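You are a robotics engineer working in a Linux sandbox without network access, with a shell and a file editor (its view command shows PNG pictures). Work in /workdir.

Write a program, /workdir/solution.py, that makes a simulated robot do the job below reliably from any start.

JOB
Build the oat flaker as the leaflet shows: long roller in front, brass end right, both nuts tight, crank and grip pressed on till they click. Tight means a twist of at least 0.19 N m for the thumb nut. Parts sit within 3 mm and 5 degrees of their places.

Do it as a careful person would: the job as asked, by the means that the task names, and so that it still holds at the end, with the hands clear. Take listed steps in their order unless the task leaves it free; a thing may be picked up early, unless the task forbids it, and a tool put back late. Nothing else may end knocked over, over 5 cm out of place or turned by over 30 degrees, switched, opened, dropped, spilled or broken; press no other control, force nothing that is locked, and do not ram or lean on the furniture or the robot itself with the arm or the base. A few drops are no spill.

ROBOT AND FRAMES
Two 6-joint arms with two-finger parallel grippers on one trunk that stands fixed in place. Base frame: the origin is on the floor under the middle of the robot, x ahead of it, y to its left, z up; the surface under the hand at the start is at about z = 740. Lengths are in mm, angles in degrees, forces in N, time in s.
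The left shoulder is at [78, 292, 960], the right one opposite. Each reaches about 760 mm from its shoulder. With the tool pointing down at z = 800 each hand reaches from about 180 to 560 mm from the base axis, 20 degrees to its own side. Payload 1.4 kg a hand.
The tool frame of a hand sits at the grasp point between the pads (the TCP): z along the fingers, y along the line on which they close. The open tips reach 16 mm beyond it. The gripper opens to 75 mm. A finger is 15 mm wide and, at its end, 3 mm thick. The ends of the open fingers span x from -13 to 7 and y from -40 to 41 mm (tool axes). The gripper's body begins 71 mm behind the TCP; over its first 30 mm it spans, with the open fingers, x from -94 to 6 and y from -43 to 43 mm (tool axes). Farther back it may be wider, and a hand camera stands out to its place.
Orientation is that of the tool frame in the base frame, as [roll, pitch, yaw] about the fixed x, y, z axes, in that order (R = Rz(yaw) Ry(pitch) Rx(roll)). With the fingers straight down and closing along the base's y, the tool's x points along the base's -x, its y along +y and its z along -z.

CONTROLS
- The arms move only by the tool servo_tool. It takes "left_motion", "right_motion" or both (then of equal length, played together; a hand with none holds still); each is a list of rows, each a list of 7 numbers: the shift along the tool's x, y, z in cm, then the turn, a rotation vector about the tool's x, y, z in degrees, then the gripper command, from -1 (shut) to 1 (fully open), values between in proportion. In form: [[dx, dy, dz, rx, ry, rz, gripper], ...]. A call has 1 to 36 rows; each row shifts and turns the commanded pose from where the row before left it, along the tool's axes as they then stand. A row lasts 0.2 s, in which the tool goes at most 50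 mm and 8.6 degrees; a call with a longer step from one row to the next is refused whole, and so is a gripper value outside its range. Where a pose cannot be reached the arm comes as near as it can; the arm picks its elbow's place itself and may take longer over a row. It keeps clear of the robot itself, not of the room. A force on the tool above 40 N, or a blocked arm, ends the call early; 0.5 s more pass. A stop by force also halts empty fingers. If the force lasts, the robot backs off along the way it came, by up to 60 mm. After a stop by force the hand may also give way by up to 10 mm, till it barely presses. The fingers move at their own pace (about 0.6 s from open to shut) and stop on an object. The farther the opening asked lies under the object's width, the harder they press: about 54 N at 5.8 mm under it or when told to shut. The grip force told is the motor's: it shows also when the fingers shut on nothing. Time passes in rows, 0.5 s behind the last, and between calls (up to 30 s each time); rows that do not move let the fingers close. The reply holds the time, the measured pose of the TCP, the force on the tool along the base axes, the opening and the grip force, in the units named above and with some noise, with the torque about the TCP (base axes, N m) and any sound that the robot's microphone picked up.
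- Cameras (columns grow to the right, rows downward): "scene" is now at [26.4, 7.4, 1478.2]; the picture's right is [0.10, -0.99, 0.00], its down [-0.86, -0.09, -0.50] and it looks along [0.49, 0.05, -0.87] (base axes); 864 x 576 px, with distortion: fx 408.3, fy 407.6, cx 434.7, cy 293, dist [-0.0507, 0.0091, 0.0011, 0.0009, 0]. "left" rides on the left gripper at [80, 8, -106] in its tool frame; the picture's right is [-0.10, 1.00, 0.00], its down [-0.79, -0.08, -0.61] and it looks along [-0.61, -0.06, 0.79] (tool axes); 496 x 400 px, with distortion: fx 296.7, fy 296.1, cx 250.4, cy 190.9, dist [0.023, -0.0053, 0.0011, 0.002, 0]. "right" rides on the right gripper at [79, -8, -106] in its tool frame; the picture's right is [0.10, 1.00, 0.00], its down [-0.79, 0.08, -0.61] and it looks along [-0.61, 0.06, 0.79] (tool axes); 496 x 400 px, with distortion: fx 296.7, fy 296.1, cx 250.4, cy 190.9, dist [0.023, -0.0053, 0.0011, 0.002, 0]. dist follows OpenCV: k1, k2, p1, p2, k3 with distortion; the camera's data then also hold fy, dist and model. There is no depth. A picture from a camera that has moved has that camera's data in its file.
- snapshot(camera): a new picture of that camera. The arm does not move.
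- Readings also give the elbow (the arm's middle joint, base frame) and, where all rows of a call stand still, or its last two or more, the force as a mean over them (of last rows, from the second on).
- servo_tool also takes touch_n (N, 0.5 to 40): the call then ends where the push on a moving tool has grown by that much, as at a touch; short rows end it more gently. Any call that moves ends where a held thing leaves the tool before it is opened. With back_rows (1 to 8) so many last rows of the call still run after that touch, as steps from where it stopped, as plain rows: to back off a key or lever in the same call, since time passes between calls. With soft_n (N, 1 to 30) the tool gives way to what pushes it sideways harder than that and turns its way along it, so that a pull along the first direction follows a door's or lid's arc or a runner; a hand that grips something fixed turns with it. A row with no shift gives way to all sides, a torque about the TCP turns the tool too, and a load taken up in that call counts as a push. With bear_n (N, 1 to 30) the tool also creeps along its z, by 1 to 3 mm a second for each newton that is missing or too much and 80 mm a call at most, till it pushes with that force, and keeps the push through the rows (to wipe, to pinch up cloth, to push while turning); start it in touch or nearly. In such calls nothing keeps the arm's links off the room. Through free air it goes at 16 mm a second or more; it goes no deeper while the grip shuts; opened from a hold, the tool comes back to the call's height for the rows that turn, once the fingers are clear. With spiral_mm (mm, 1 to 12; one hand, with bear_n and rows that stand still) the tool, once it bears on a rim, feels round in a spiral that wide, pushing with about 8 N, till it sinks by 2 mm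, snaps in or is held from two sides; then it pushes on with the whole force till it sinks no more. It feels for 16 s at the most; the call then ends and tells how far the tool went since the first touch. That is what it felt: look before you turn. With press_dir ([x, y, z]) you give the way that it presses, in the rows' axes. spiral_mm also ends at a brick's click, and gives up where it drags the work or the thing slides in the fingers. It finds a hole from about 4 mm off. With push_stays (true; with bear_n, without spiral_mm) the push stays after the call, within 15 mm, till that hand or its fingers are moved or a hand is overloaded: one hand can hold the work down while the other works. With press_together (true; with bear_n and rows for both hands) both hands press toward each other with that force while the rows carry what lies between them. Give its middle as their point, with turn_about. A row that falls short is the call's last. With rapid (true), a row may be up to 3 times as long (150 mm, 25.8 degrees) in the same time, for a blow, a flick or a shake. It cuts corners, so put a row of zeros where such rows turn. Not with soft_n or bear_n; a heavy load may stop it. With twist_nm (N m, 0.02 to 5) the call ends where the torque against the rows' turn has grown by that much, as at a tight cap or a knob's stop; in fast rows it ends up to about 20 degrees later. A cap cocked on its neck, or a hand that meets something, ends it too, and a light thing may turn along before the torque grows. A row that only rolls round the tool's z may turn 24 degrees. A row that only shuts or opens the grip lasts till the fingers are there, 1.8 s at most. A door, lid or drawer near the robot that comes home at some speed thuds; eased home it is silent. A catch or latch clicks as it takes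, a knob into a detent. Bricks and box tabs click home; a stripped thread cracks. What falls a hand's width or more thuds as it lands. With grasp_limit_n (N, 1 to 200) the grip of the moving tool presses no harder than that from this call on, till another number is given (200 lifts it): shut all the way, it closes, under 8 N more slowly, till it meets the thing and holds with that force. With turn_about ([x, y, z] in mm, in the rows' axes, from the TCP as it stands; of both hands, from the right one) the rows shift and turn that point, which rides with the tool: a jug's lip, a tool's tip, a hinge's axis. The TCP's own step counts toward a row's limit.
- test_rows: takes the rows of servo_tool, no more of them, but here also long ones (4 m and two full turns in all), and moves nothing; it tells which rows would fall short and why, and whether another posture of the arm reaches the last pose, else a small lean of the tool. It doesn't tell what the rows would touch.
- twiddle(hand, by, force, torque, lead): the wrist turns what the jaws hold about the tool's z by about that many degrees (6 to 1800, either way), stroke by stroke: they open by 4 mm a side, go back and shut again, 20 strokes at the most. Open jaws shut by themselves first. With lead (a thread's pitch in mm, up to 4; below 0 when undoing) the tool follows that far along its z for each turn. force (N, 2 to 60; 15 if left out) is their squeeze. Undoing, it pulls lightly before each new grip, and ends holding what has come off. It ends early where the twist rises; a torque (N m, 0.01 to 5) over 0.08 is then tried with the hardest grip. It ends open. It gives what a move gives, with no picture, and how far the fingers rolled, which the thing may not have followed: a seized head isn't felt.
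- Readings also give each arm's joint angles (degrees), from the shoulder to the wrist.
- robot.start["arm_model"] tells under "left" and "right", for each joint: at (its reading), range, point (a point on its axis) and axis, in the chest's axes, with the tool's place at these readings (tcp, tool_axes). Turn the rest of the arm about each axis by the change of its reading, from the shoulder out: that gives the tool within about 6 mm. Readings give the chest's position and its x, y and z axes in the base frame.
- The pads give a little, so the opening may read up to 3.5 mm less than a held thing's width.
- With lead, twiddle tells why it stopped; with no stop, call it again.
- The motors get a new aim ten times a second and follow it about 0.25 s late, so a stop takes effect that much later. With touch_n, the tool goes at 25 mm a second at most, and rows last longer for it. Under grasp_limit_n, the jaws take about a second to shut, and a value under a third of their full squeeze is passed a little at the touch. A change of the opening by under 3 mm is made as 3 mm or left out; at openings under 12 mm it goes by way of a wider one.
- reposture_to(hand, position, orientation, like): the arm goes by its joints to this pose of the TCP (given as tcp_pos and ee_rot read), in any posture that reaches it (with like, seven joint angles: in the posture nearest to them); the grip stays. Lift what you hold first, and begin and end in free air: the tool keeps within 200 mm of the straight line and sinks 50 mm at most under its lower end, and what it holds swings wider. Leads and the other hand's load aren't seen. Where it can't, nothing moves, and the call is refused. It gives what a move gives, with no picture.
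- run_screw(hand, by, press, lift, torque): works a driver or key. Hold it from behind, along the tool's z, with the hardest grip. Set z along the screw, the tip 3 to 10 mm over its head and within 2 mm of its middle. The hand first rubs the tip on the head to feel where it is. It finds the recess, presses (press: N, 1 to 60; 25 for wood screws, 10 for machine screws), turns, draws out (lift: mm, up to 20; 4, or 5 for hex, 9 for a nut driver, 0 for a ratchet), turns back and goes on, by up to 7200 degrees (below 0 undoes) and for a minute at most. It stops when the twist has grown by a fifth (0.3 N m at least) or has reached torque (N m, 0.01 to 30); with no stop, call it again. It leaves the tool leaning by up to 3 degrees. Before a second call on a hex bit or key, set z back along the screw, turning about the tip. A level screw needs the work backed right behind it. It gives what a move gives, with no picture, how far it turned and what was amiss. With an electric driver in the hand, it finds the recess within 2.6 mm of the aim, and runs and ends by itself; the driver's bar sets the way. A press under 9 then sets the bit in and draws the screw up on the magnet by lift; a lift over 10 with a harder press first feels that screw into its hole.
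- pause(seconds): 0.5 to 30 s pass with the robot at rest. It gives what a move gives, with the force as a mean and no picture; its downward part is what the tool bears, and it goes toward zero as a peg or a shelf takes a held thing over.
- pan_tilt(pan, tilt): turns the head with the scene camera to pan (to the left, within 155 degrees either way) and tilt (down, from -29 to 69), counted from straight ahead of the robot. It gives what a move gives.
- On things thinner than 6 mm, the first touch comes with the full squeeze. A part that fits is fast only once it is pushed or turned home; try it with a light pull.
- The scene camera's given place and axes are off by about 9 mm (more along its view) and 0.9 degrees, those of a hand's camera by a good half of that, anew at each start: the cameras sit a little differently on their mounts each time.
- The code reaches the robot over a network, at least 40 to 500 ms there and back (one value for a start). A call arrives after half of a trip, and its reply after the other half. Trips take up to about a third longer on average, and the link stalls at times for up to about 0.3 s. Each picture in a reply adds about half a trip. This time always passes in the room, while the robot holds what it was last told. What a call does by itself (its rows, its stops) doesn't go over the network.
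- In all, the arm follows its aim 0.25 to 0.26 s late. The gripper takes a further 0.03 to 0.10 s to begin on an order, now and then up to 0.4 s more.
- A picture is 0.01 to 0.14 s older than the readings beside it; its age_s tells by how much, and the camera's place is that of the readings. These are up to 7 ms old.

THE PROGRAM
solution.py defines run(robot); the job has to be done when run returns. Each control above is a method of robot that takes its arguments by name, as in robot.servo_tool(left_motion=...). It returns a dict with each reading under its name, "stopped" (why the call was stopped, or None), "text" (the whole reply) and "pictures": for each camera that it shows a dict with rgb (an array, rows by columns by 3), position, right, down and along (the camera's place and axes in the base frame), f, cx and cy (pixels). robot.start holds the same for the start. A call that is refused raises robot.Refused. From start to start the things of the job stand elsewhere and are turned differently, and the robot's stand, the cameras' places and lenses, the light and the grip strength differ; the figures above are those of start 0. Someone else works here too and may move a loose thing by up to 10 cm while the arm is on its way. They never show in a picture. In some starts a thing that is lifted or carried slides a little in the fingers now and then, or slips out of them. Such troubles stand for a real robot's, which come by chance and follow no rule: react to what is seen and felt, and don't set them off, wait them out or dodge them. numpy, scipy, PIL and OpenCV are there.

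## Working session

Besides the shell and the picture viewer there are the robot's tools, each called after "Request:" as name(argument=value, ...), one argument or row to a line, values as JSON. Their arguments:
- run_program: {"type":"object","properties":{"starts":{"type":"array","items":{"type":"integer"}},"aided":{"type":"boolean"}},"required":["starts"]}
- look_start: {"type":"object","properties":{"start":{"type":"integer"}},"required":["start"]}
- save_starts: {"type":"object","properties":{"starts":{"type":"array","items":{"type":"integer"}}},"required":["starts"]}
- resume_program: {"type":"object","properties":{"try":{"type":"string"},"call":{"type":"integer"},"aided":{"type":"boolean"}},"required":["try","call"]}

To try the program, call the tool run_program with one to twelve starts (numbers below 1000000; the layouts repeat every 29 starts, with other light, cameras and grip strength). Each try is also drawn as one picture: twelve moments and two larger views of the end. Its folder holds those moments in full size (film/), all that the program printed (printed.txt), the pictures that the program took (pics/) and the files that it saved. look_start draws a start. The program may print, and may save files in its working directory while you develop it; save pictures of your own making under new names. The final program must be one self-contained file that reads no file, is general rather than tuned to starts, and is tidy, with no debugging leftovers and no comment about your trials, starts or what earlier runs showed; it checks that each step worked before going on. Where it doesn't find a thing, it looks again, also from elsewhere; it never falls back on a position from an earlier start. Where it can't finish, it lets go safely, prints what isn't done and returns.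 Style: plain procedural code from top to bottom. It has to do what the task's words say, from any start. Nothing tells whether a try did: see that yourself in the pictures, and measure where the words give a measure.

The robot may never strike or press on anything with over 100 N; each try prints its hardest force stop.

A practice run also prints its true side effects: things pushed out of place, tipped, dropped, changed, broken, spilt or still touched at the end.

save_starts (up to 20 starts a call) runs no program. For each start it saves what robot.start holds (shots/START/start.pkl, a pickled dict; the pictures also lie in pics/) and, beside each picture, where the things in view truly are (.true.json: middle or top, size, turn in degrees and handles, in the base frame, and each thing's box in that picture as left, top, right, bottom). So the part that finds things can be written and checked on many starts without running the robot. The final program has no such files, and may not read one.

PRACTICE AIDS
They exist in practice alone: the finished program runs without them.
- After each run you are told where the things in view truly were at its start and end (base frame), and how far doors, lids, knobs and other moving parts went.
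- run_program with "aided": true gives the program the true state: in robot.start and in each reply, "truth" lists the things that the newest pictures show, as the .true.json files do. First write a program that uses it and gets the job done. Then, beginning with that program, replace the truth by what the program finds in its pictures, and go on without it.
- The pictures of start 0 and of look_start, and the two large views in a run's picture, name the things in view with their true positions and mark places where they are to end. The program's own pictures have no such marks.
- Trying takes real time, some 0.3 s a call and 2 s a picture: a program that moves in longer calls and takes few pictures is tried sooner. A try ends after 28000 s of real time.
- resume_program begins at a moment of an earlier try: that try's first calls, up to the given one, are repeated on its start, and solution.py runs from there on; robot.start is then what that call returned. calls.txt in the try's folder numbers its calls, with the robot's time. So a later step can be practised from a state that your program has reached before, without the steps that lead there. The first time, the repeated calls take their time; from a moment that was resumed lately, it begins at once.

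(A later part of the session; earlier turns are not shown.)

```bash
cd /workdir; wc -l src/*.py; ls dev
```

```text
   164 src/a_geom.py
    49 src/b_model.py
    75 src/c_arm.py
   113 src/c_parts.py
   158 src/d_belief.py
   220 src/e_vision.py
   252 src/f_find.py
   236 src/g_move.py
   193 src/h_plan.py
   140 src/i_look.py
   290 src/j_handle.py
   140 src/k_base.py
   262 src/l_job.py
  2292 total
a5.py
after_g.py
after_k.py
after_survey.py
all.sh
base.py
basefit.py
basefit2.py
best.py
build.py
cl.py
crop.py
dims.py
ds.py
e1.py
e2.py
e3.py
e4.py
e5.py
ed.py
ehead.py
fake.py
fake2.py
fing.py
fing2.py
geo.py
kin.py
kin2.py
lay.py
lens.py
lg.sh
lib0.py
models.py
mont.py
off.py
ov.py
par.pkl
pm.py
pm2.py
seat.py
seq.py
states
t.py
t1.py
t2.py
t3.py
top.py
trace.txt
wrap.py
```

```bash
cd /workdir; cat src/j_handle.py
```

```text
# ------------------------------------------------------------------ handling parts

IN_HAND = spread((0.4, 0.1, 0.4), (0.15, 0.7, 0.15))
ON_TABLE = spread((0.5, 0.5, 0.05), (0.03, 0.03, 0.3))


def track_loose(view, name):
    """Fits a thing, or the plainest part of it, that stands on the table and may have been nudged."""
    members = [other for other, thing in things.items() if thing["found"] and root_of(other) == name]
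    plainest = max(members, key=lambda other: shown(view, other))
    seen = track(view, plainest, name, ON_TABLE, upright(where(name), PARTS[things[name]["kind"]]["centre"]))
    merits = confirm(view, set(members) - {plainest})
    return seen or max(merits.values(), default=0) > 0.5


def track_held(view, name):
    return track(view, name, name, IN_HAND, inv(things[name]["local"]))


def check_place(robot, hand, name):
    """Looks at a part that is about to be taken. If it has gone, finds it and starts the step anew."""
    view, root = look(robot, hand), root_of(name)
    confirm(view, [other for other in near(middle_of(name), 110) if root_of(other) != root])
    if not track_loose(view, root) and shown(view, name) > 70 and not things[name]["vouched"]:
        point = middle_of(name)
        if not search(view, name, point, 130):
            view = look_at(robot, hand, point, 300)
            if not search(view, name, point, 150):
                belief["phantoms"].append((things[name]["kind"], where(name)))
                things[name]["found"] = False
        things[name]["vouched"] = things[name]["found"] and np.linalg.norm(middle_of(name) - point) < 3
        raise Mishap("the %s was not where it had been seen" % name)


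def outside(hold, T):
    """The pose on a hold's way out from the tool pose T at which the open hand is well clear."""
    hand, world = hold["hand"], surroundings(hold["hand"])
    poses = [shift(*hold["way"] * share) @ T for share in (1.0, 1.5, 2.0, 2.5)]
    rooms = [room(robot_shapes(hand, U, hold["opening"]), world, 15) if slack(hand, U) > 0 else -1 for U in poses]
    return poses[np.argmax(np.array(rooms) - 1.5 * np.arange(4) - 99 * (np.minimum.accumulate(rooms) < 2))]


def reach_for(robot, name, hold):
    """Brings the open fingers round a part."""
    hand, shape = hold["hand"], PARTS[things[name]["kind"]]
    grasp = grasps_of(shape)["pose"][hold["g"]]
    regauge(name, nearest_alike(shape, where(name), hold["pose"]))
    if not arms[OTHER[hand]]["busy"]:
        park(robot, OTHER[hand])
    start = inv(where(name)) @ outside(hold, where(name) @ grasp)
    travel(robot, hand, where(name) @ start, hold["opening"])
    arms[hand]["hold"] = hold
    for share in (0.55, 0.0):
        check_place(robot, hand, name)
        T = where(name) @ grasp
        if slack(hand, T) < -2 or room(robot_shapes(hand, T, hold["opening"]), surroundings(hand), 0, TABLE - 1) < -0.5:
            raise Mishap("the %s has to be taken another way" % name)
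        settle(robot, hand, shift(*hold["way"] * share) @ T, 3.0 if share else 1.3, 2.0 if share else 1.0)


def take(robot, name, hold, out):
    """Grasps a part and draws it out of its place."""
    hand, shape = hold["hand"], PARTS[things[name]["kind"]]
    arm, grasp, width = arms[hand], grasps_of(shape)["pose"][hold["g"]], grasps_of(shape)["width"][hold["g"]]
    reach_for(robot, name, hold)
    set_opening(robot, hand, 0)
    things[name]["vouched"] = False
    if not width - 4.5 < arm["width"] < width + 2.5 or arm["width"] < 0.3:
        loosen(name, 8 * ON_TABLE, upright(where(name), shape["centre"]))
        raise Mishap("the fingers missed the %s" % name)
    attach(name, hand)
    loosen(name, spread((0.5, 3, 0.5), (3, 1.0, 3)), inv(things[name]["local"]))
    expect(name, inv(grasp), spread((30, 0.25, 30), (0.6, 45, 0.6)), inv(things[name]["local"]))
    arm.update(holds=name, span=width)
    T = arm["exit"] = shift(*out) @ where(hand)
    glide(robot, hand, T, 8)
    note_trail(hand)
    if gap(where(hand), T)[0] > 6:
        glide(robot, hand, T, 8)
    track_held(look(robot, hand), name)


def let_go(robot, name, hold, parent):
    """Opens the hand where it is and draws it back."""
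    hand = hold["hand"]
    attach(name, parent)
    arms[hand].update(holds=None, span=0.0, exit=outside(hold, where(hand)))
    set_opening(robot, hand, hold["opening"])
    glide(robot, hand, arms[hand]["exit"], 10)
    note_trail(hand)


def set_down(robot, name, hold):
    """Puts the part that a hand holds on the table."""
    hand, shape = hold["hand"], PARTS[things[name]["kind"]]

    def tool(height):
        return shift(z=height) @ hold["pose"] @ inv(things[name]["local"])

    travel(robot, hand, tool(25))
    view = look(robot, hand)
    track_held(view, name)
    confirm(view, near(hold["pose"][:3, 3], 130))
    settle(robot, hand, tool(7), 3.0, 2.0)
    glide(robot, hand, tool(-5), 3)
    offset = apply(where(name), shape["centre"]) - apply(hold["pose"], shape["centre"])
    let_go(robot, name, hold, None)
    lay(name, shift(*offset[:2]) @ hold["pose"], 2.0, 3.0)
    things[name]["fell"] = abs(hold["pose"][2, :3] @ shape["rests"][0][2, :3]) < 0.99 or things[name]["fell"]
    check_place(robot, hand, name)


def way_out(name):
    """How a part is first lifted."""
    return Z * (45 if things[name]["kind"] in ("long", "short") else 25)


def move_aside(robot, names, finals=()):
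    """Puts the first of these parts that can be moved down elsewhere; with final holds given, so that it comes nearer to being
    held in one of them. Returns whether there was one."""
    for name in names:
        start = stance(name, where(name), way_out(name))
        holds = stopover(name, start, finals)
        if holds:
            take(robot, name, holds[0], start["out"])
            set_down(robot, name, holds[1])
            return True
    return False


def put_away(robot, hand):
    """Puts down what a hand holds, wherever that can be done with the grasp that it has."""
    name, g = arms[hand]["holds"], arms[hand]["hold"]["g"]
    shape = PARTS[things[name]["kind"]]
    poses, crowding = spare_poses(name)
    for k, in ranked(hold_costs(shape, poses, [arms[hand]["hold"]]) + crowding, 60):
        hold = is_free(name, poses[k]) and checked_hold(stance(name, poses[k]), HANDS.index(hand), g)
        if hold:
            return set_down(robot, name, hold)
    raise Mishap("there is no room to put the %s down" % name)


def recover(robot):
    """Takes both hands out of the work and empties them."""
    for hand, arm in arms.items():
        arm["busy"] = False
        if not arm["holds"] and arm["opening"] < 5:
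            set_opening(robot, hand, arm["hold"]["opening"])
        goal, arm["exit"] = arm["exit"], None
        if goal is not None and gap(where(hand), goal)[0] > 8:
            glide(robot, hand, goal, 6)
    for hand, arm in arms.items():
        if arm["holds"]:
            put_away(robot, hand)


def fetch(robot, names, pose, out, **wishes):
    """Takes one of the named parts so that it can be brought to a pose. Returns its name and the hold at that pose."""
    names = sorted(names, key=lambda name: np.linalg.norm(middle_of(name) - pose[:3, 3]))
    for _ in range(4):
        for name in names:
            start, end = stance(name, where(name), way_out(name)), stance(name, pose, out, **wishes)
            holds = common_grasp(start, end)
            if holds:
                take(robot, name, holds[0], start["out"])
                return name, holds[1]
        if not move_aside(robot, names, varied_holds(end)):
            break
    raise Mishap("the %s cannot be held as needed" % names[0])


# ------------------------------------------------------------------ fitting parts together

def seat_for(name, hold, host, seat, out):
    """A seat as the hand has to meet it, given that the part may be held in another of its like poses."""
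    shape = PARTS[things[name]["kind"]]
    lever = min(130, 3 * shape["radius"]) if shape["spin"] is None and out[2] else 0
    return dict(name=name, hand=hold["hand"], host=host, local=seat @ hold["like"], out=out, lever=lever)


def tool_over(fit, height):
    return where(fit["host"]) @ shift(*fit["out"] * height) @ fit["local"] @ inv(things[fit["name"]]["local"])


def height_of(fit):
    return (apply(inv(where(fit["host"])), where(fit["name"])[:3, 3]) - fit["local"][:3, 3]) @ fit["out"]


def inward(fit):
    return -where(fit["host"])[:3, :3] @ fit["out"]


def inspect(robot, fit):
    view = look(robot, fit["hand"])
    held = track_held(view, fit["name"])
    return track_loose(view, "base") and held


def lead(robot, fit, heights, force, share, **options):
    """Aims the part at these heights over its seat, one a row, with a push behind it.

    Meanwhile it is stirred sideways and about its way with a fading share of the push, so that it finds its fit."""
    hand, way = fit["hand"], inward(fit)
    point = where(fit["name"])[:3, 3]
    first = np.cross(way, X if abs(way[0]) < 0.7 else Y)
    first /= np.linalg.norm(first)
    phases, rows = dice.uniform(0, 2 * np.pi, 5), []
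    for k, height in enumerate(heights):
        wave = np.sin(2 * np.pi * k / np.array([6.1, 4.6, 9.7, 5.3, 4.0]) + phases) * (k < len(heights) - 1)
        push = force * min(1, (k + 1) / 3)
        aside = share * min(push, 5) * (1 - 0.6 * k / len(heights))
        wrench = push * way + aside * (wave[0] * first + wave[1] * np.cross(way, first)), fit["lever"] * aside * wave[2] * way
        rows.append(joint_aim(hand, tool_over(fit, height)) + lead_for(hand, where(hand), point, *wrench) + 1.3 * FRICTION * np.r_[wave[[3, 4, 4]], 0, 0, 0])
    return play_joints(robot, {hand: rows}, **options)


def line_up(robot, fit, height):
    """Holds the part still, by sight, straight over its seat."""
    hand = fit["hand"]
    for _ in range(4):
        settle(robot, hand, tool_over(fit, height), tries=1)
        inspect(robot, fit)
        off = untwist(inv(where(fit["name"])) @ where(fit["host"]) @ shift(*fit["out"] * height_of(fit)) @ fit["local"])
        if np.linalg.norm(off[:3]) < 1.1 and np.degrees(np.linalg.norm(off[3:])) < 0.8:
            return


def enter(robot, fit, gate):
    """Leads a part from free air into the first thing that guides it."""
    for attempt in range(5):
        line_up(robot, fit, gate + 4)
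        lead(robot, fit, gate + np.array([3, 2, 1, 0, -1, -2, -3.5, -5, -5]), 0, 0)
        for share in (0.4 + 0.05 * attempt, 0.6 + 0.05 * attempt):
            if height_of(fit) > gate - 2.5:
                lead(robot, fit, [gate - 2] * 20, 3.5, share)
        if height_of(fit) < gate - 2.5:
            return
        relax(robot, fit["hand"])
        lead(robot, fit, gate + np.array([1, 4, 7, 7]), 0, 0)
    raise Mishap("the %s would not go in" % fit["name"])


def slide_home(robot, fit, gates):
    """Leads a part on along what guides it, through further gates, to its seat."""
    stuck = 0
    while height_of(fit) > (1.2 if stuck < 2 else 2.5):
        before = height_of(fit)
        if stuck > 4:
            raise Mishap("the %s jammed" % fit["name"])
        if stuck:
            lead(robot, fit, [before - 1] * 20, 2.5 + 2 * stuck, 0.7)
        else:
            goal = max(0, before - 36, *[gate - 3 for gate in gates if gate < before - 2])
            lead(robot, fit, np.r_[np.arange(before - 3, goal, -3), goal, goal, goal], 2.0, 0.7)
        stuck = 0 if height_of(fit) < before - 2 and (stuck or height_of(fit) < goal + 2) else stuck + 1
        if stuck == 3 or stuck == 2 and height_of(fit) < 6:
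            relax(robot, fit["hand"])
            inspect(robot, fit)
    relax(robot, fit["hand"])


def bring(robot, fit, gate):
    """Carries a held part to just before its seat's first gate."""
    travel(robot, fit["hand"], tool_over(fit, gate + 22))
    inspect(robot, fit)
    settle(robot, fit["hand"], tool_over(fit, gate + 8), tries=1)


def insert(robot, fit, gates):
    bring(robot, fit, gates[0])
    enter(robot, fit, gates[0])
    slide_home(robot, fit, gates)


def check_seated(robot, fit, seat):
    """Makes sure by a picture that a part that was let go sits in its seat."""
    name = fit["name"]
    put(name, fit["host"], seat, spread(0.4, 0.5))
    view = look(robot, fit["hand"])
    things[name]["found"] = False
    track_loose(view, "base")
    things[name]["found"] = True
    seen = track(view, name, name, spread(0.5, 0.7), upright(where(name), PARTS[things[name]["kind"]]["centre"]))
    distance, angle = gap(things[name]["local"], seat)
    if not seen or distance > 2.5 or angle > 4:
        raise Mishap("the %s does not sit in its place" % name)
    expect(name, seat, spread(0.3, 0.4))
    things[name]["placed"] = True
```

```bash
cd /workdir; cat src/l_job.py src/k_base.py
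```

```text
# ------------------------------------------------------------------ the steps of the leaflet

def spare(kind):
    return [name for name, thing in things.items() if thing["kind"] == kind and thing["found"] and not thing["placed"]]


def seated_at(kind, pose):
    """The part of a kind that has been placed at a pose on the base."""
    placed = [name for name, thing in things.items() if thing["kind"] == kind and thing["placed"]]
    return min(placed, key=lambda name: gap(where(name), where("base") @ pose)[0])


def mount(robot, kind, host, seat, gates, out=Z, **wishes):
    """Fetches a part and sets it into its seat on the host."""
    name, hold = fetch(robot, spare(kind), where(host) @ seat, where(host)[:3, :3] @ out * (gates[0] + 22), fine=True, **wishes)
    fit = seat_for(name, hold, host, seat, out)
    insert(robot, fit, gates)
    let_go(robot, name, hold, host)
    check_seated(robot, fit, seat)


def mount_bearing(robot, side, back):
    mount(robot, "bearing", seated_at("cheek", shift(45 * side)), shift(0, 18.6 * back, 75.4), [30])


def twiddle(robot, hand, **options):
    reply = robot.twiddle(hand=hand, **options)
    note_reply(reply)
    arm = arms[hand]
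    arm.update(aim=chain(hand, joints_for(hand, arm["reading"]) + arm["trail"])[-1], opening=arm["width"])
    return reply


def screw_nut(robot, side):
    """Sets a nut on its rod and turns it down till it is tight."""
    seat = shift(45 * side, 0, 137.9)
    name, hold = fetch(robot, spare("nut"), where("base") @ seat, 35 * Z, fine=True, axial=True)
    fit, hand = seat_for(name, hold, "base", seat, Z), hold["hand"]
    bring(robot, fit, 10)
    line_up(robot, fit, 14)
    lead(robot, fit, np.array([13, 12, 11, 10, 9, 8, 7, 7]), 0, 0)
    lead(robot, fit, [7] * 16, 3, 0.4)
    lead(robot, fit, [height_of(fit)] * 4, 2, 0)
    grasp = inv(things[name]["local"])
    attach(name, "base")
    arms[hand].update(holds=None, span=0.0, exit=outside(hold, where(hand)))
    for k in range(7):
        reply = twiddle(robot, hand, by=360, force=15, torque=0.3, lead=1.5)
        view = look(robot, hand)
        track(view, name, name, spread((0.3, 0.3, 1.5), (0.5, 0.5, 0.1)), EYE)
        confirm(view, ["deck"])
        log("NUT", tw(inv(seat) @ things[name]["local"]), "tool", tw(inv(where(name) @ grasp) @ where(hand)), arms[hand]["width"])
        if "no stop" not in reply["text"] and ("twist" in reply["text"] or "tight" in reply["text"]) and height_of(fit) < 2.5:
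            break
        T = shift(*apply(where(name), grasp[:3, 3]) - where(hand)[:3, 3]) @ where(hand)
        settle(robot, hand, T)
    set_opening(robot, hand, hold["opening"])
    glide(robot, hand, shift(z=45) @ where(hand), 10)
    arms[hand]["exit"] = None
    note_trail(hand)
    log("TRAIL", arms[hand]["trail"] * 10)
    check_seated(robot, fit, seat)


def press_pose(hand, name, point, way, stroke):
    """The pose in which shut fingertips lie on a point of a part, to push it along a way with the least strain on the wrist."""
    poses = np.array([frame(point, np.cross(Z, way), way) @ turn(1, dip) @ turn(0, swing) @ turn(2, roll) @ shift(-0.6, 0, -16)
                      for dip in range(0, 50, 10) for swing in range(-30, 31, 15) for roll in range(0, 360, 30)])
    strain = [np.linalg.norm(lead_for(hand, T, point, way)[3:]) for T in poses]
    cost = pose_cost(hand, poses, 0, (-30 * way, stroke * way)) + 4 * np.array(strain) + 4 * (1 - poses[:, :3, 2] @ way)
    worlds = surroundings(hand, (), PARKED[OTHER[hand]]), surroundings(hand, (name, things[name]["parent"]), PARKED[OTHER[hand]])
    for k, in ranked(cost, 200):
        if all(room(robot_shapes(hand, shift(*way * ahead) @ poses[k], 0), worlds[int(ahead > 0)], 6) >= 6 for ahead in (-30, -12, stroke + 3)):
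            return poses[k]
    return None


def find_swing(robot):
    """Looks how far the crank has swung about its shaft."""
    view = look_at(robot, "right", apply(where("base"), (105, -5, 75)), 240, 35)
    track_loose(view, "base")
    hub, fits, cov = shift(*things["crank"]["local"][:3, 3]), [], belief["cov"]
    for angle in range(-30, 106, 15):
        belief["cov"] = cov.copy()
        put("crank", "long", hub @ turn(0, angle), spread((2, 0.4, 0.4), (6, 1.5, 1.5)))
        fits.append((judged(view, "crank", covers_for(view, "crank")), things["crank"]["local"], belief["cov"]))
    fit, things["crank"]["local"], belief["cov"] = max(fits, key=lambda found: found[0]["merit"])
    if fit["merit"] < 0.42:
        raise Mishap("the crank is not on its shaft")
    take_fit(fit, fit["slope"])
    log("SWING", fit["merit"], tw(inv(where("base")) @ where("crank")))


def press_home(robot, fit, face):
    """Presses on the outer face of a part with shut fingertips, ever harder, till it clicks."""
    hand, name, way = "right", fit["name"], inward(fit)
    T = press_pose(hand, name, apply(where(name), face), way, max(height_of(fit), 0))
    if T is None:
        raise Mishap("there is no room to press the %s on" % name)
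    log("PRESS POSE", inv(where("base"))[:3, :3] @ T[:3, 2] * 10, joints_for(hand, T), lead_for(hand, T, apply(where(name), face), 25 * way))
    T[:3, 3] -= apply(where(name), face)
    travel(robot, hand, shift(*apply(where(name), face) - 30 * way) @ T, 0)
    arms[hand].update(hold=dict(opening=0), exit=where(hand))
    for before in (14, 7):
        view = look(robot, hand)
        track_loose(view, "base")
        track(view, name, name, spread((1, 0.3, 0.3), 0.5), EYE)
        settle(robot, hand, shift(*apply(where(name), face) - before * way) @ T)
    point, clicks = apply(where(name), face), belief["clicks"]
    log("HEIGHT", height_of(fit), "F0", arms[hand]["force"])
    T = shift(*point) @ T
    glide(robot, hand, shift(*way) @ T, 3)
    ahead = 0
    for force in range(3, 31, 3):
        ahead = max(ahead, (where(hand) - T)[:3, 3] @ way)
        there = shift(*way * ahead) @ T
        play_joints(robot, {hand: [joint_aim(hand, there) + lead_for(hand, there, point + way * ahead, (force - less) * way) for less in (2, 1, 0, 0)]})
        log("PRESS", force, inv(where("base"))[:3, :3] @ (where(hand) - T)[:3, 3], tw(inv(T) @ where(hand))[3:], inv(where("base"))[:3, :3] @ arms[hand]["force"], belief["clicks"] - clicks)
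        if belief["clicks"] > clicks or ahead > height_of(fit) + 10:
            break
    relax(robot, hand)
    log("RELAXED", inv(where("base"))[:3, :3] @ (where(hand) - T)[:3, 3])
    glide(robot, hand, arms[hand]["exit"], 6)
    view = look(robot, hand)
    loosen("long", spread((1, 0.1, 0.1), 0.1))
    track_loose(view, "base")
    track(view, name, name, spread((4, 0.3, 0.3), (3, 1, 1)), EYE)
    log("AFTER", tw(inv(where("base")) @ where(name)), "long", tw(inv(where("base")) @ where("long")))


def slip_on(robot, name, host, seat, gate, likes=None):
    """Fetches a part and slips it onto its pin as far as it goes lightly."""
    name, hold = fetch(robot, [name], where(host) @ seat, where(host)[:3, 0] * (gate + 22), fine=True, likes=likes)
    fit = seat_for(name, hold, host, seat, X)
    log("LIKE", tw(hold["like"]), "tool", inv(where("base"))[:3, :3] @ (hold["pose"] @ inv(things[name]["local"]))[:3, 2] * 10)
    bring(robot, fit, gate)
    enter(robot, fit, gate)
    for force in (2, 4, 6):
        lead(robot, fit, np.linspace(height_of(fit), max(0, height_of(fit) - 5), 14), force, 0.5)
    relax(robot, fit["hand"])
    inspect(robot, fit)
    let_go(robot, name, hold, host)
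    return fit


def mount_crank(robot):
    clear(robot, CRANK_ROOM, where("base"), "crank")
    regauge("long", nearest_alike(PARTS["long"], where("long"), where("base")))
    loosen("long", spread((1.2, 0.1, 0.1), 0.1))
    fit = slip_on(robot, "crank", "long", shift(86), 12, np.array([turn(0, angle) for angle in range(0, 91, 15)]))
    find_swing(robot)
    press_home(robot, fit, (15.4, 0, 0))
    find_swing(robot)
    things["crank"]["placed"] = True


def find_bore(robot):
    """Looks at one end of the grip to tell which end has the bore."""
    point = middle_of("grip")
    hand = nearest_hand(point)
    aside = (heading(where("grip")[:3, 0]) - heading(point - shoulder(hand)[:3, 3]) + 90) % 180 - 90
    view = look_at(robot, hand, point, 190, np.clip(aside, -60, 60) * (abs(where("grip")[2, 0]) < 0.5))
    check_place(robot, hand, "grip")
    T = inv(camera_of(view)) @ where("grip")
    end = 47 * (inv(T)[0, 3] > 23)
    middle, rim = (np.median(look_up(view["tone"][None], 0, pixels(view, apply(T, ring(0, (0, 0), radius, end))))[:, 0]) for radius in (2, 7.5))
    log("BORE end", end, "contrast", rim - middle, "eye", inv(T)[:3, 3])
    if (rim - middle > 0.2) == (end > 0):
        regauge("grip", where("grip") @ shift(47) @ turn(2, 180))


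def mount_grip(robot):
    find_bore(robot)
    fit = slip_on(robot, "grip", "crank", shift(10.2, 0, -62.7), 17.6)
    press_home(robot, fit, (47, 0, 0))
    things["grip"]["placed"] = True
    find_swing(robot)


def start_box(robot, seat, short):
    """Sets the box between the cheeks as far as a hand that holds its front wall can go under the deck."""
    seat = shift(y=-short) @ seat
    name, hold = fetch(robot, ["box"], where("base") @ shift(z=3) @ seat, (short - 128) * where("base")[:3, 1], fine=True)
    fit = seat_for(name, hold, "base", shift(z=3) @ seat, -Y)
    insert(robot, fit, [106 - short])
    fit["local"] = shift(y=1.0, z=-1) @ seat
    glide(robot, fit["hand"], tool_over(fit, 0), 1.5)
    let_go(robot, name, hold, "base")
    put(name, "base", seat, spread((0.7, 2, 0.3), (0.3, 0.3, 1)))
    track_loose(look(robot, fit["hand"]), "base")


def slide_box(robot):
    """Starts the box from the front and pushes it to the stop bar with a fingertip on its knob."""
    seat = shift(0, 0.9, 18.7)
    if things["box"]["parent"] != "base":
        start_box(robot, seat, 59.5)
    hand, way, short = nearest_hand(middle_of("base")), where("base")[:3, 1], seat[1, 3] - things["box"]["local"][1, 3]

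    def tool(left):
        tip = frame(apply(where("base") @ seat, (0, -70.5 - left, 26)), np.cross(Z, way), way)
        return tip @ turn(1, 50 + 0.3 * left) @ turn(2, 90 * SIDE[hand]) @ shift(-0.6, 0, -16)

    park(robot, OTHER[hand])
    travel(robot, hand, tool(short + 18), 0)
    arms[hand]["hold"] = dict(opening=0)
    track_loose(look(robot, hand), "base")
    settle(robot, hand, tool(short + 8))
    rows = [joint_aim(hand, tool(left)) for left in np.arange(short + 5, -2, -3)]
    push = lead_for(hand, tool(0), tool(0)[:3, 3], 2.5 * way)
    play_joints(robot, {hand: rows + [rows[-1] + share * push for share in (0.3, 0.6, 1, 1, 0.5, 0)]})
    put("box", "base", shift(y=min(0, apply(inv(where("base")), (where(hand) - tool(0))[:3, 3] + where("base")[:3, 3])[1])) @ seat, spread(1, 0.5))
    glide(robot, hand, tool(25), 6)
    glide(robot, hand, shift(z=50) @ tool(70), 12)
    check_seated(robot, dict(name="box", hand=hand, host="base"), seat)


STEPS = ([("base", place_base)]
         + [("cheek", mount, "cheek", "base", shift(45 * side, 0, 13.2), [136, 5.5]) for side in BOTH]
         + [("bearing", mount_bearing, side, back) for back in (1, -1) for side in BOTH]
         + [("short roller", mount, "short", "base", shift(0, 18.6, 100.2), [36, 22]),
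            ("long roller", mount, "long", "base", shift(0, -18.6, 100.2), [36, 22])]
         + [("keeper", mount, "keeper", "base", shift(45 * side, 0, 105.2), [32, 13.3]) for side in BOTH]
         + [("deck", mount, "deck", "base", shift(0, 0, 130.2), [20.6])]
         + [("nut", screw_nut, side) for side in BOTH]
         + [("crank", mount_crank), ("grip", mount_grip),
            ("hopper", mount, "hopper", "deck", shift(z=1.2), [6.5]),
            ("lid", mount, "lid", "hopper", shift(z=80.5), [7.5]), ("box", slide_box)])


def attempt(robot, label, step, *details):
    """Does a step, starting it anew after a mishap. Returns whether it got done."""
    for _ in range(8):
        try:
            recover(robot)
            step(robot, *details)
            return True
        except (Mishap, robot.Refused) as trouble:
            print("%s: %s" % (label, trouble))
    return False


def withdraw(robot):
    for hand in HANDS:
        park(robot, hand, 75)


def do_step(robot, step, *details):
    refresh(robot)
    step(robot, *details)


def run(robot):
    begin(robot)
    left = list(STEPS)
    if attempt(robot, "finding the parts", survey):
        while left and attempt(robot, left[0][0], do_step, *left[0][1:]):
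            left.pop(0)
    attempt(robot, "drawing back", withdraw)
    print("not done: " + ", ".join(step[0] for step in left) if left else "done")


# ------------------------------------------------------------------ sliding the base to where both hands reach over it

ROD_OPENING = 24.0
ROD_HOLDS = ((65, 48), (85, 38), (85, 62), (105, 25), (105, 50), (105, 68))
WORK_ROOM = hull_of([box((-100, 110), (-130, 75), (0, 20))], 8.0)
CRANK_ROOM = hull_of([box((88, 290), (-70, 35), (0, 60))], 8.0)


def clear(robot, shape, T, but):
    """Moves all loose parts but one out of a room."""
    belief["reserved"].append((shape, T))
    for name in in_the_way(shape, [T], 1):
        if name not in (but, *FIXTURES):
            move_aside(robot, [name])


def in_the_way(shape, poses, berth):
    return [name for name in loose_things() if name not in ("base", "leaflet")
            and min(clearance(shape, T, PARTS[things[name]["kind"]], where(name), berth) for T in poses) < berth]


def base_path(site, bend):
    """The poses that the base passes: it comes nearer first and, with a bend, goes sideways late. A small turn is made on the way,
    a large one at the site."""
    start = where("base")
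    yaw, swing = heading(start[:3, 0]), wrap(heading(site[:3, 0]) - heading(start[:3, 0]))
    early = swing if abs(swing) < 35 else 0
    steps = np.linspace(0, 1, 1 + int(max(gap(start, site)[0] / 25 + 0.55, abs(early) / 10 + 0.5)))
    path = [shift(*start[:2, 3] + share ** np.array([1 / bend, bend]) * (site - start)[:2, 3], TABLE) @ turn(2, yaw + share * early) for share in steps]
    return path + [site @ turn(2, angle) for angle in np.linspace(early - swing, 0, 1 + int(abs(swing - early) / 12))[1:]]


def choose_site():
    """The place for the base and the bend of its way there with the least to clear away."""
    def cost(site, bend):
        return abs(site[1, 3] - 50) / 70 + bend / 2 + sum(50 if name in FIXTURES else 1 + PARTS[things[name]["kind"]]["radius"] / 50
                                                          for name in in_the_way(PARTS["base"], base_path(site, bend), 18))

    return min(((shift(405, y, TABLE) @ turn(2, -90), bend) for y in range(-20, 101, 10) for bend in (1, 1.5)), key=lambda way: cost(*way))


def on_rod(grip, base):
    return shift(*apply(base, (45 * grip["side"], 0, grip["height"]))) @ grip["axes"]


def rod_grips(hand, path):
    """Ways for a hand to hold a rod, each with its shapes at the poses of the path that it can follow."""
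    world, grips = surroundings(hand, ("base",), PARKED[OTHER[hand]]), []
    worlds = [bounded(world["items"] + [(PARTS["base"], T, 0.0)]) for T in path]
    for side, swing, (height, tilt) in itertools.product(BOTH, range(10, 100, 20), ROD_HOLDS):
        grip = dict(hand=hand, side=side, height=height, opening=ROD_OPENING, shapes=[],
                    axes=turn(2, -swing * SIDE[hand]) @ turn(1, -tilt) @ DOWN @ shift(1.5, 0, -5))
        grip["way"] = -STANDOFF * grip["axes"][:3, 2]
        for T, there in zip(path, worlds):
            tool = on_rod(grip, T)
            shapes = robot_shapes(hand, tool, ROD_OPENING)
            if min(slack(hand, tool), slack(hand, shift(*grip["way"]) @ tool)) < 3 or room(shapes, there, 7) < 7:
                break
            grip["shapes"].append(shapes)
        grips.append(grip)
    return grips


def plan_slide(path):
    """Grips on the rods, and how many poses of the path they can take the base through. One hand alone only draws it a little nearer."""
    lefts, rights = (rod_grips(hand, path) for hand in HANDS)
    pairs = [(left, right) for left in lefts for right in rights if left["side"] != right["side"]]
    best, most = None, 1

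    def merit(grips, count):
        return count - sum(grip["height"] for grip in grips) / 250

    for pair in sorted(pairs, key=lambda pair: -merit(pair, min(len(grip["shapes"]) for grip in pair))):
        steps = list(zip(pair[0]["shapes"], pair[1]["shapes"]))
        if best and merit(pair, len(steps)) <= merit(best, most):
            break
        count = next((k for k, (left, right) in enumerate(steps) if room(left, bounded(right), 20) < 20), len(steps))
        if count > 1 and (not best or merit(pair, count) > merit(best, most)):
            best, most = pair, count
    if best:
        return best, most
    singles = [grip for grip in lefts + rights if len(grip["shapes"]) > 3 and gap(path[0], path[3])[0] > 40]
    if not singles:
        raise Mishap("the rods of the base cannot be reached")
    way = (path[3] - path[0])[:3, 3]
    return [min(singles, key=lambda grip: grip["height"] + (grip["axes"][:3, 2] - grip["side"] * path[0][:3, 0]) @ way)], 4


def slide_base(robot, grips, path):
    """Takes hold of the rods and slides the base along the path; it is too heavy to lift."""
    hands = [grip["hand"] for grip in grips]
    for hand, grip in zip(hands, grips):
        travel(robot, hand, outside(grip, on_rod(grip, where("base"))), ROD_OPENING)
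        arms[hand]["hold"] = grip
        check_place(robot, hand, "base")
        settle(robot, hand, shift(*grip["way"]) @ on_rod(grip, where("base")), tries=1)
        settle(robot, hand, on_rod(grip, where("base")), 3.0, 3.0)
        set_opening(robot, hand, 0)
        if not 3 < arms[hand]["width"] < 8:
            raise Mishap("the fingers missed a rod")
    try:
        rows = {hand: [joint_aim(hand, on_rod(grip, blend(A, B, share))) for A, B in zip(path, path[1:]) for share in (0.25, 0.5, 0.75, 1)]
                for hand, grip in zip(hands, grips)}
        play_joints(robot, rows)
        behind = {hand: rows[hand][-1] - joint_aim(hand, where(hand)) for hand in hands}
        play_joints(robot, {hand: [rows[hand][-1] + share * behind[hand] for share in np.linspace(0.15, 1, 7)] for hand in hands})
        relax(robot, *hands)
    finally:
        rods = {grip["side"]: apply(where(grip["hand"]), (-1.5, 0, 5)) for grip in grips}
        across = rods[1] - rods[-1] if len(rods) > 1 else 90 * where("base")[:3, 0]
        middle = np.mean([rod - side * across / 2 for side, rod in rods.items()], axis=0)
        lay("base", shift(*middle[:2], TABLE) @ turn(2, heading(across)), 3.0, 3.0)
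        for hand, grip in zip(hands, grips):
            arms[hand]["exit"] = outside(grip, where(hand))
    for hand in hands[::-1]:
        set_opening(robot, hand, ROD_OPENING)
        glide(robot, hand, arms[hand]["exit"], 10)
        track_loose(look(robot, hand), "base")
        park(robot, hand)


def place_base(robot):
    """Clears a way and brings the base before the robot, front forward."""
    site, bend = choose_site()
    for _ in range(20):
        if gap(where("base"), site)[0] < 12 and gap(where("base"), site)[1] < 6:
            belief["reserved"] = [(WORK_ROOM, where("base"))]
            things["base"]["placed"] = True
            return
        path = base_path(site, bend)
        belief["reserved"] = [(PARTS["base"], T) for T in path] + [(WORK_ROOM, site)]
        blockers = set(in_the_way(PARTS["base"], path, 18))
        if not move_aside(robot, sorted(blockers - set(FIXTURES))):
            refresh(robot)
            if blockers.issuperset(in_the_way(PARTS["base"], path, 18)):
                grips, count = plan_slide(path)
                slide_base(robot, grips, path[:count])
    raise Mishap("the base did not get to its place")
```

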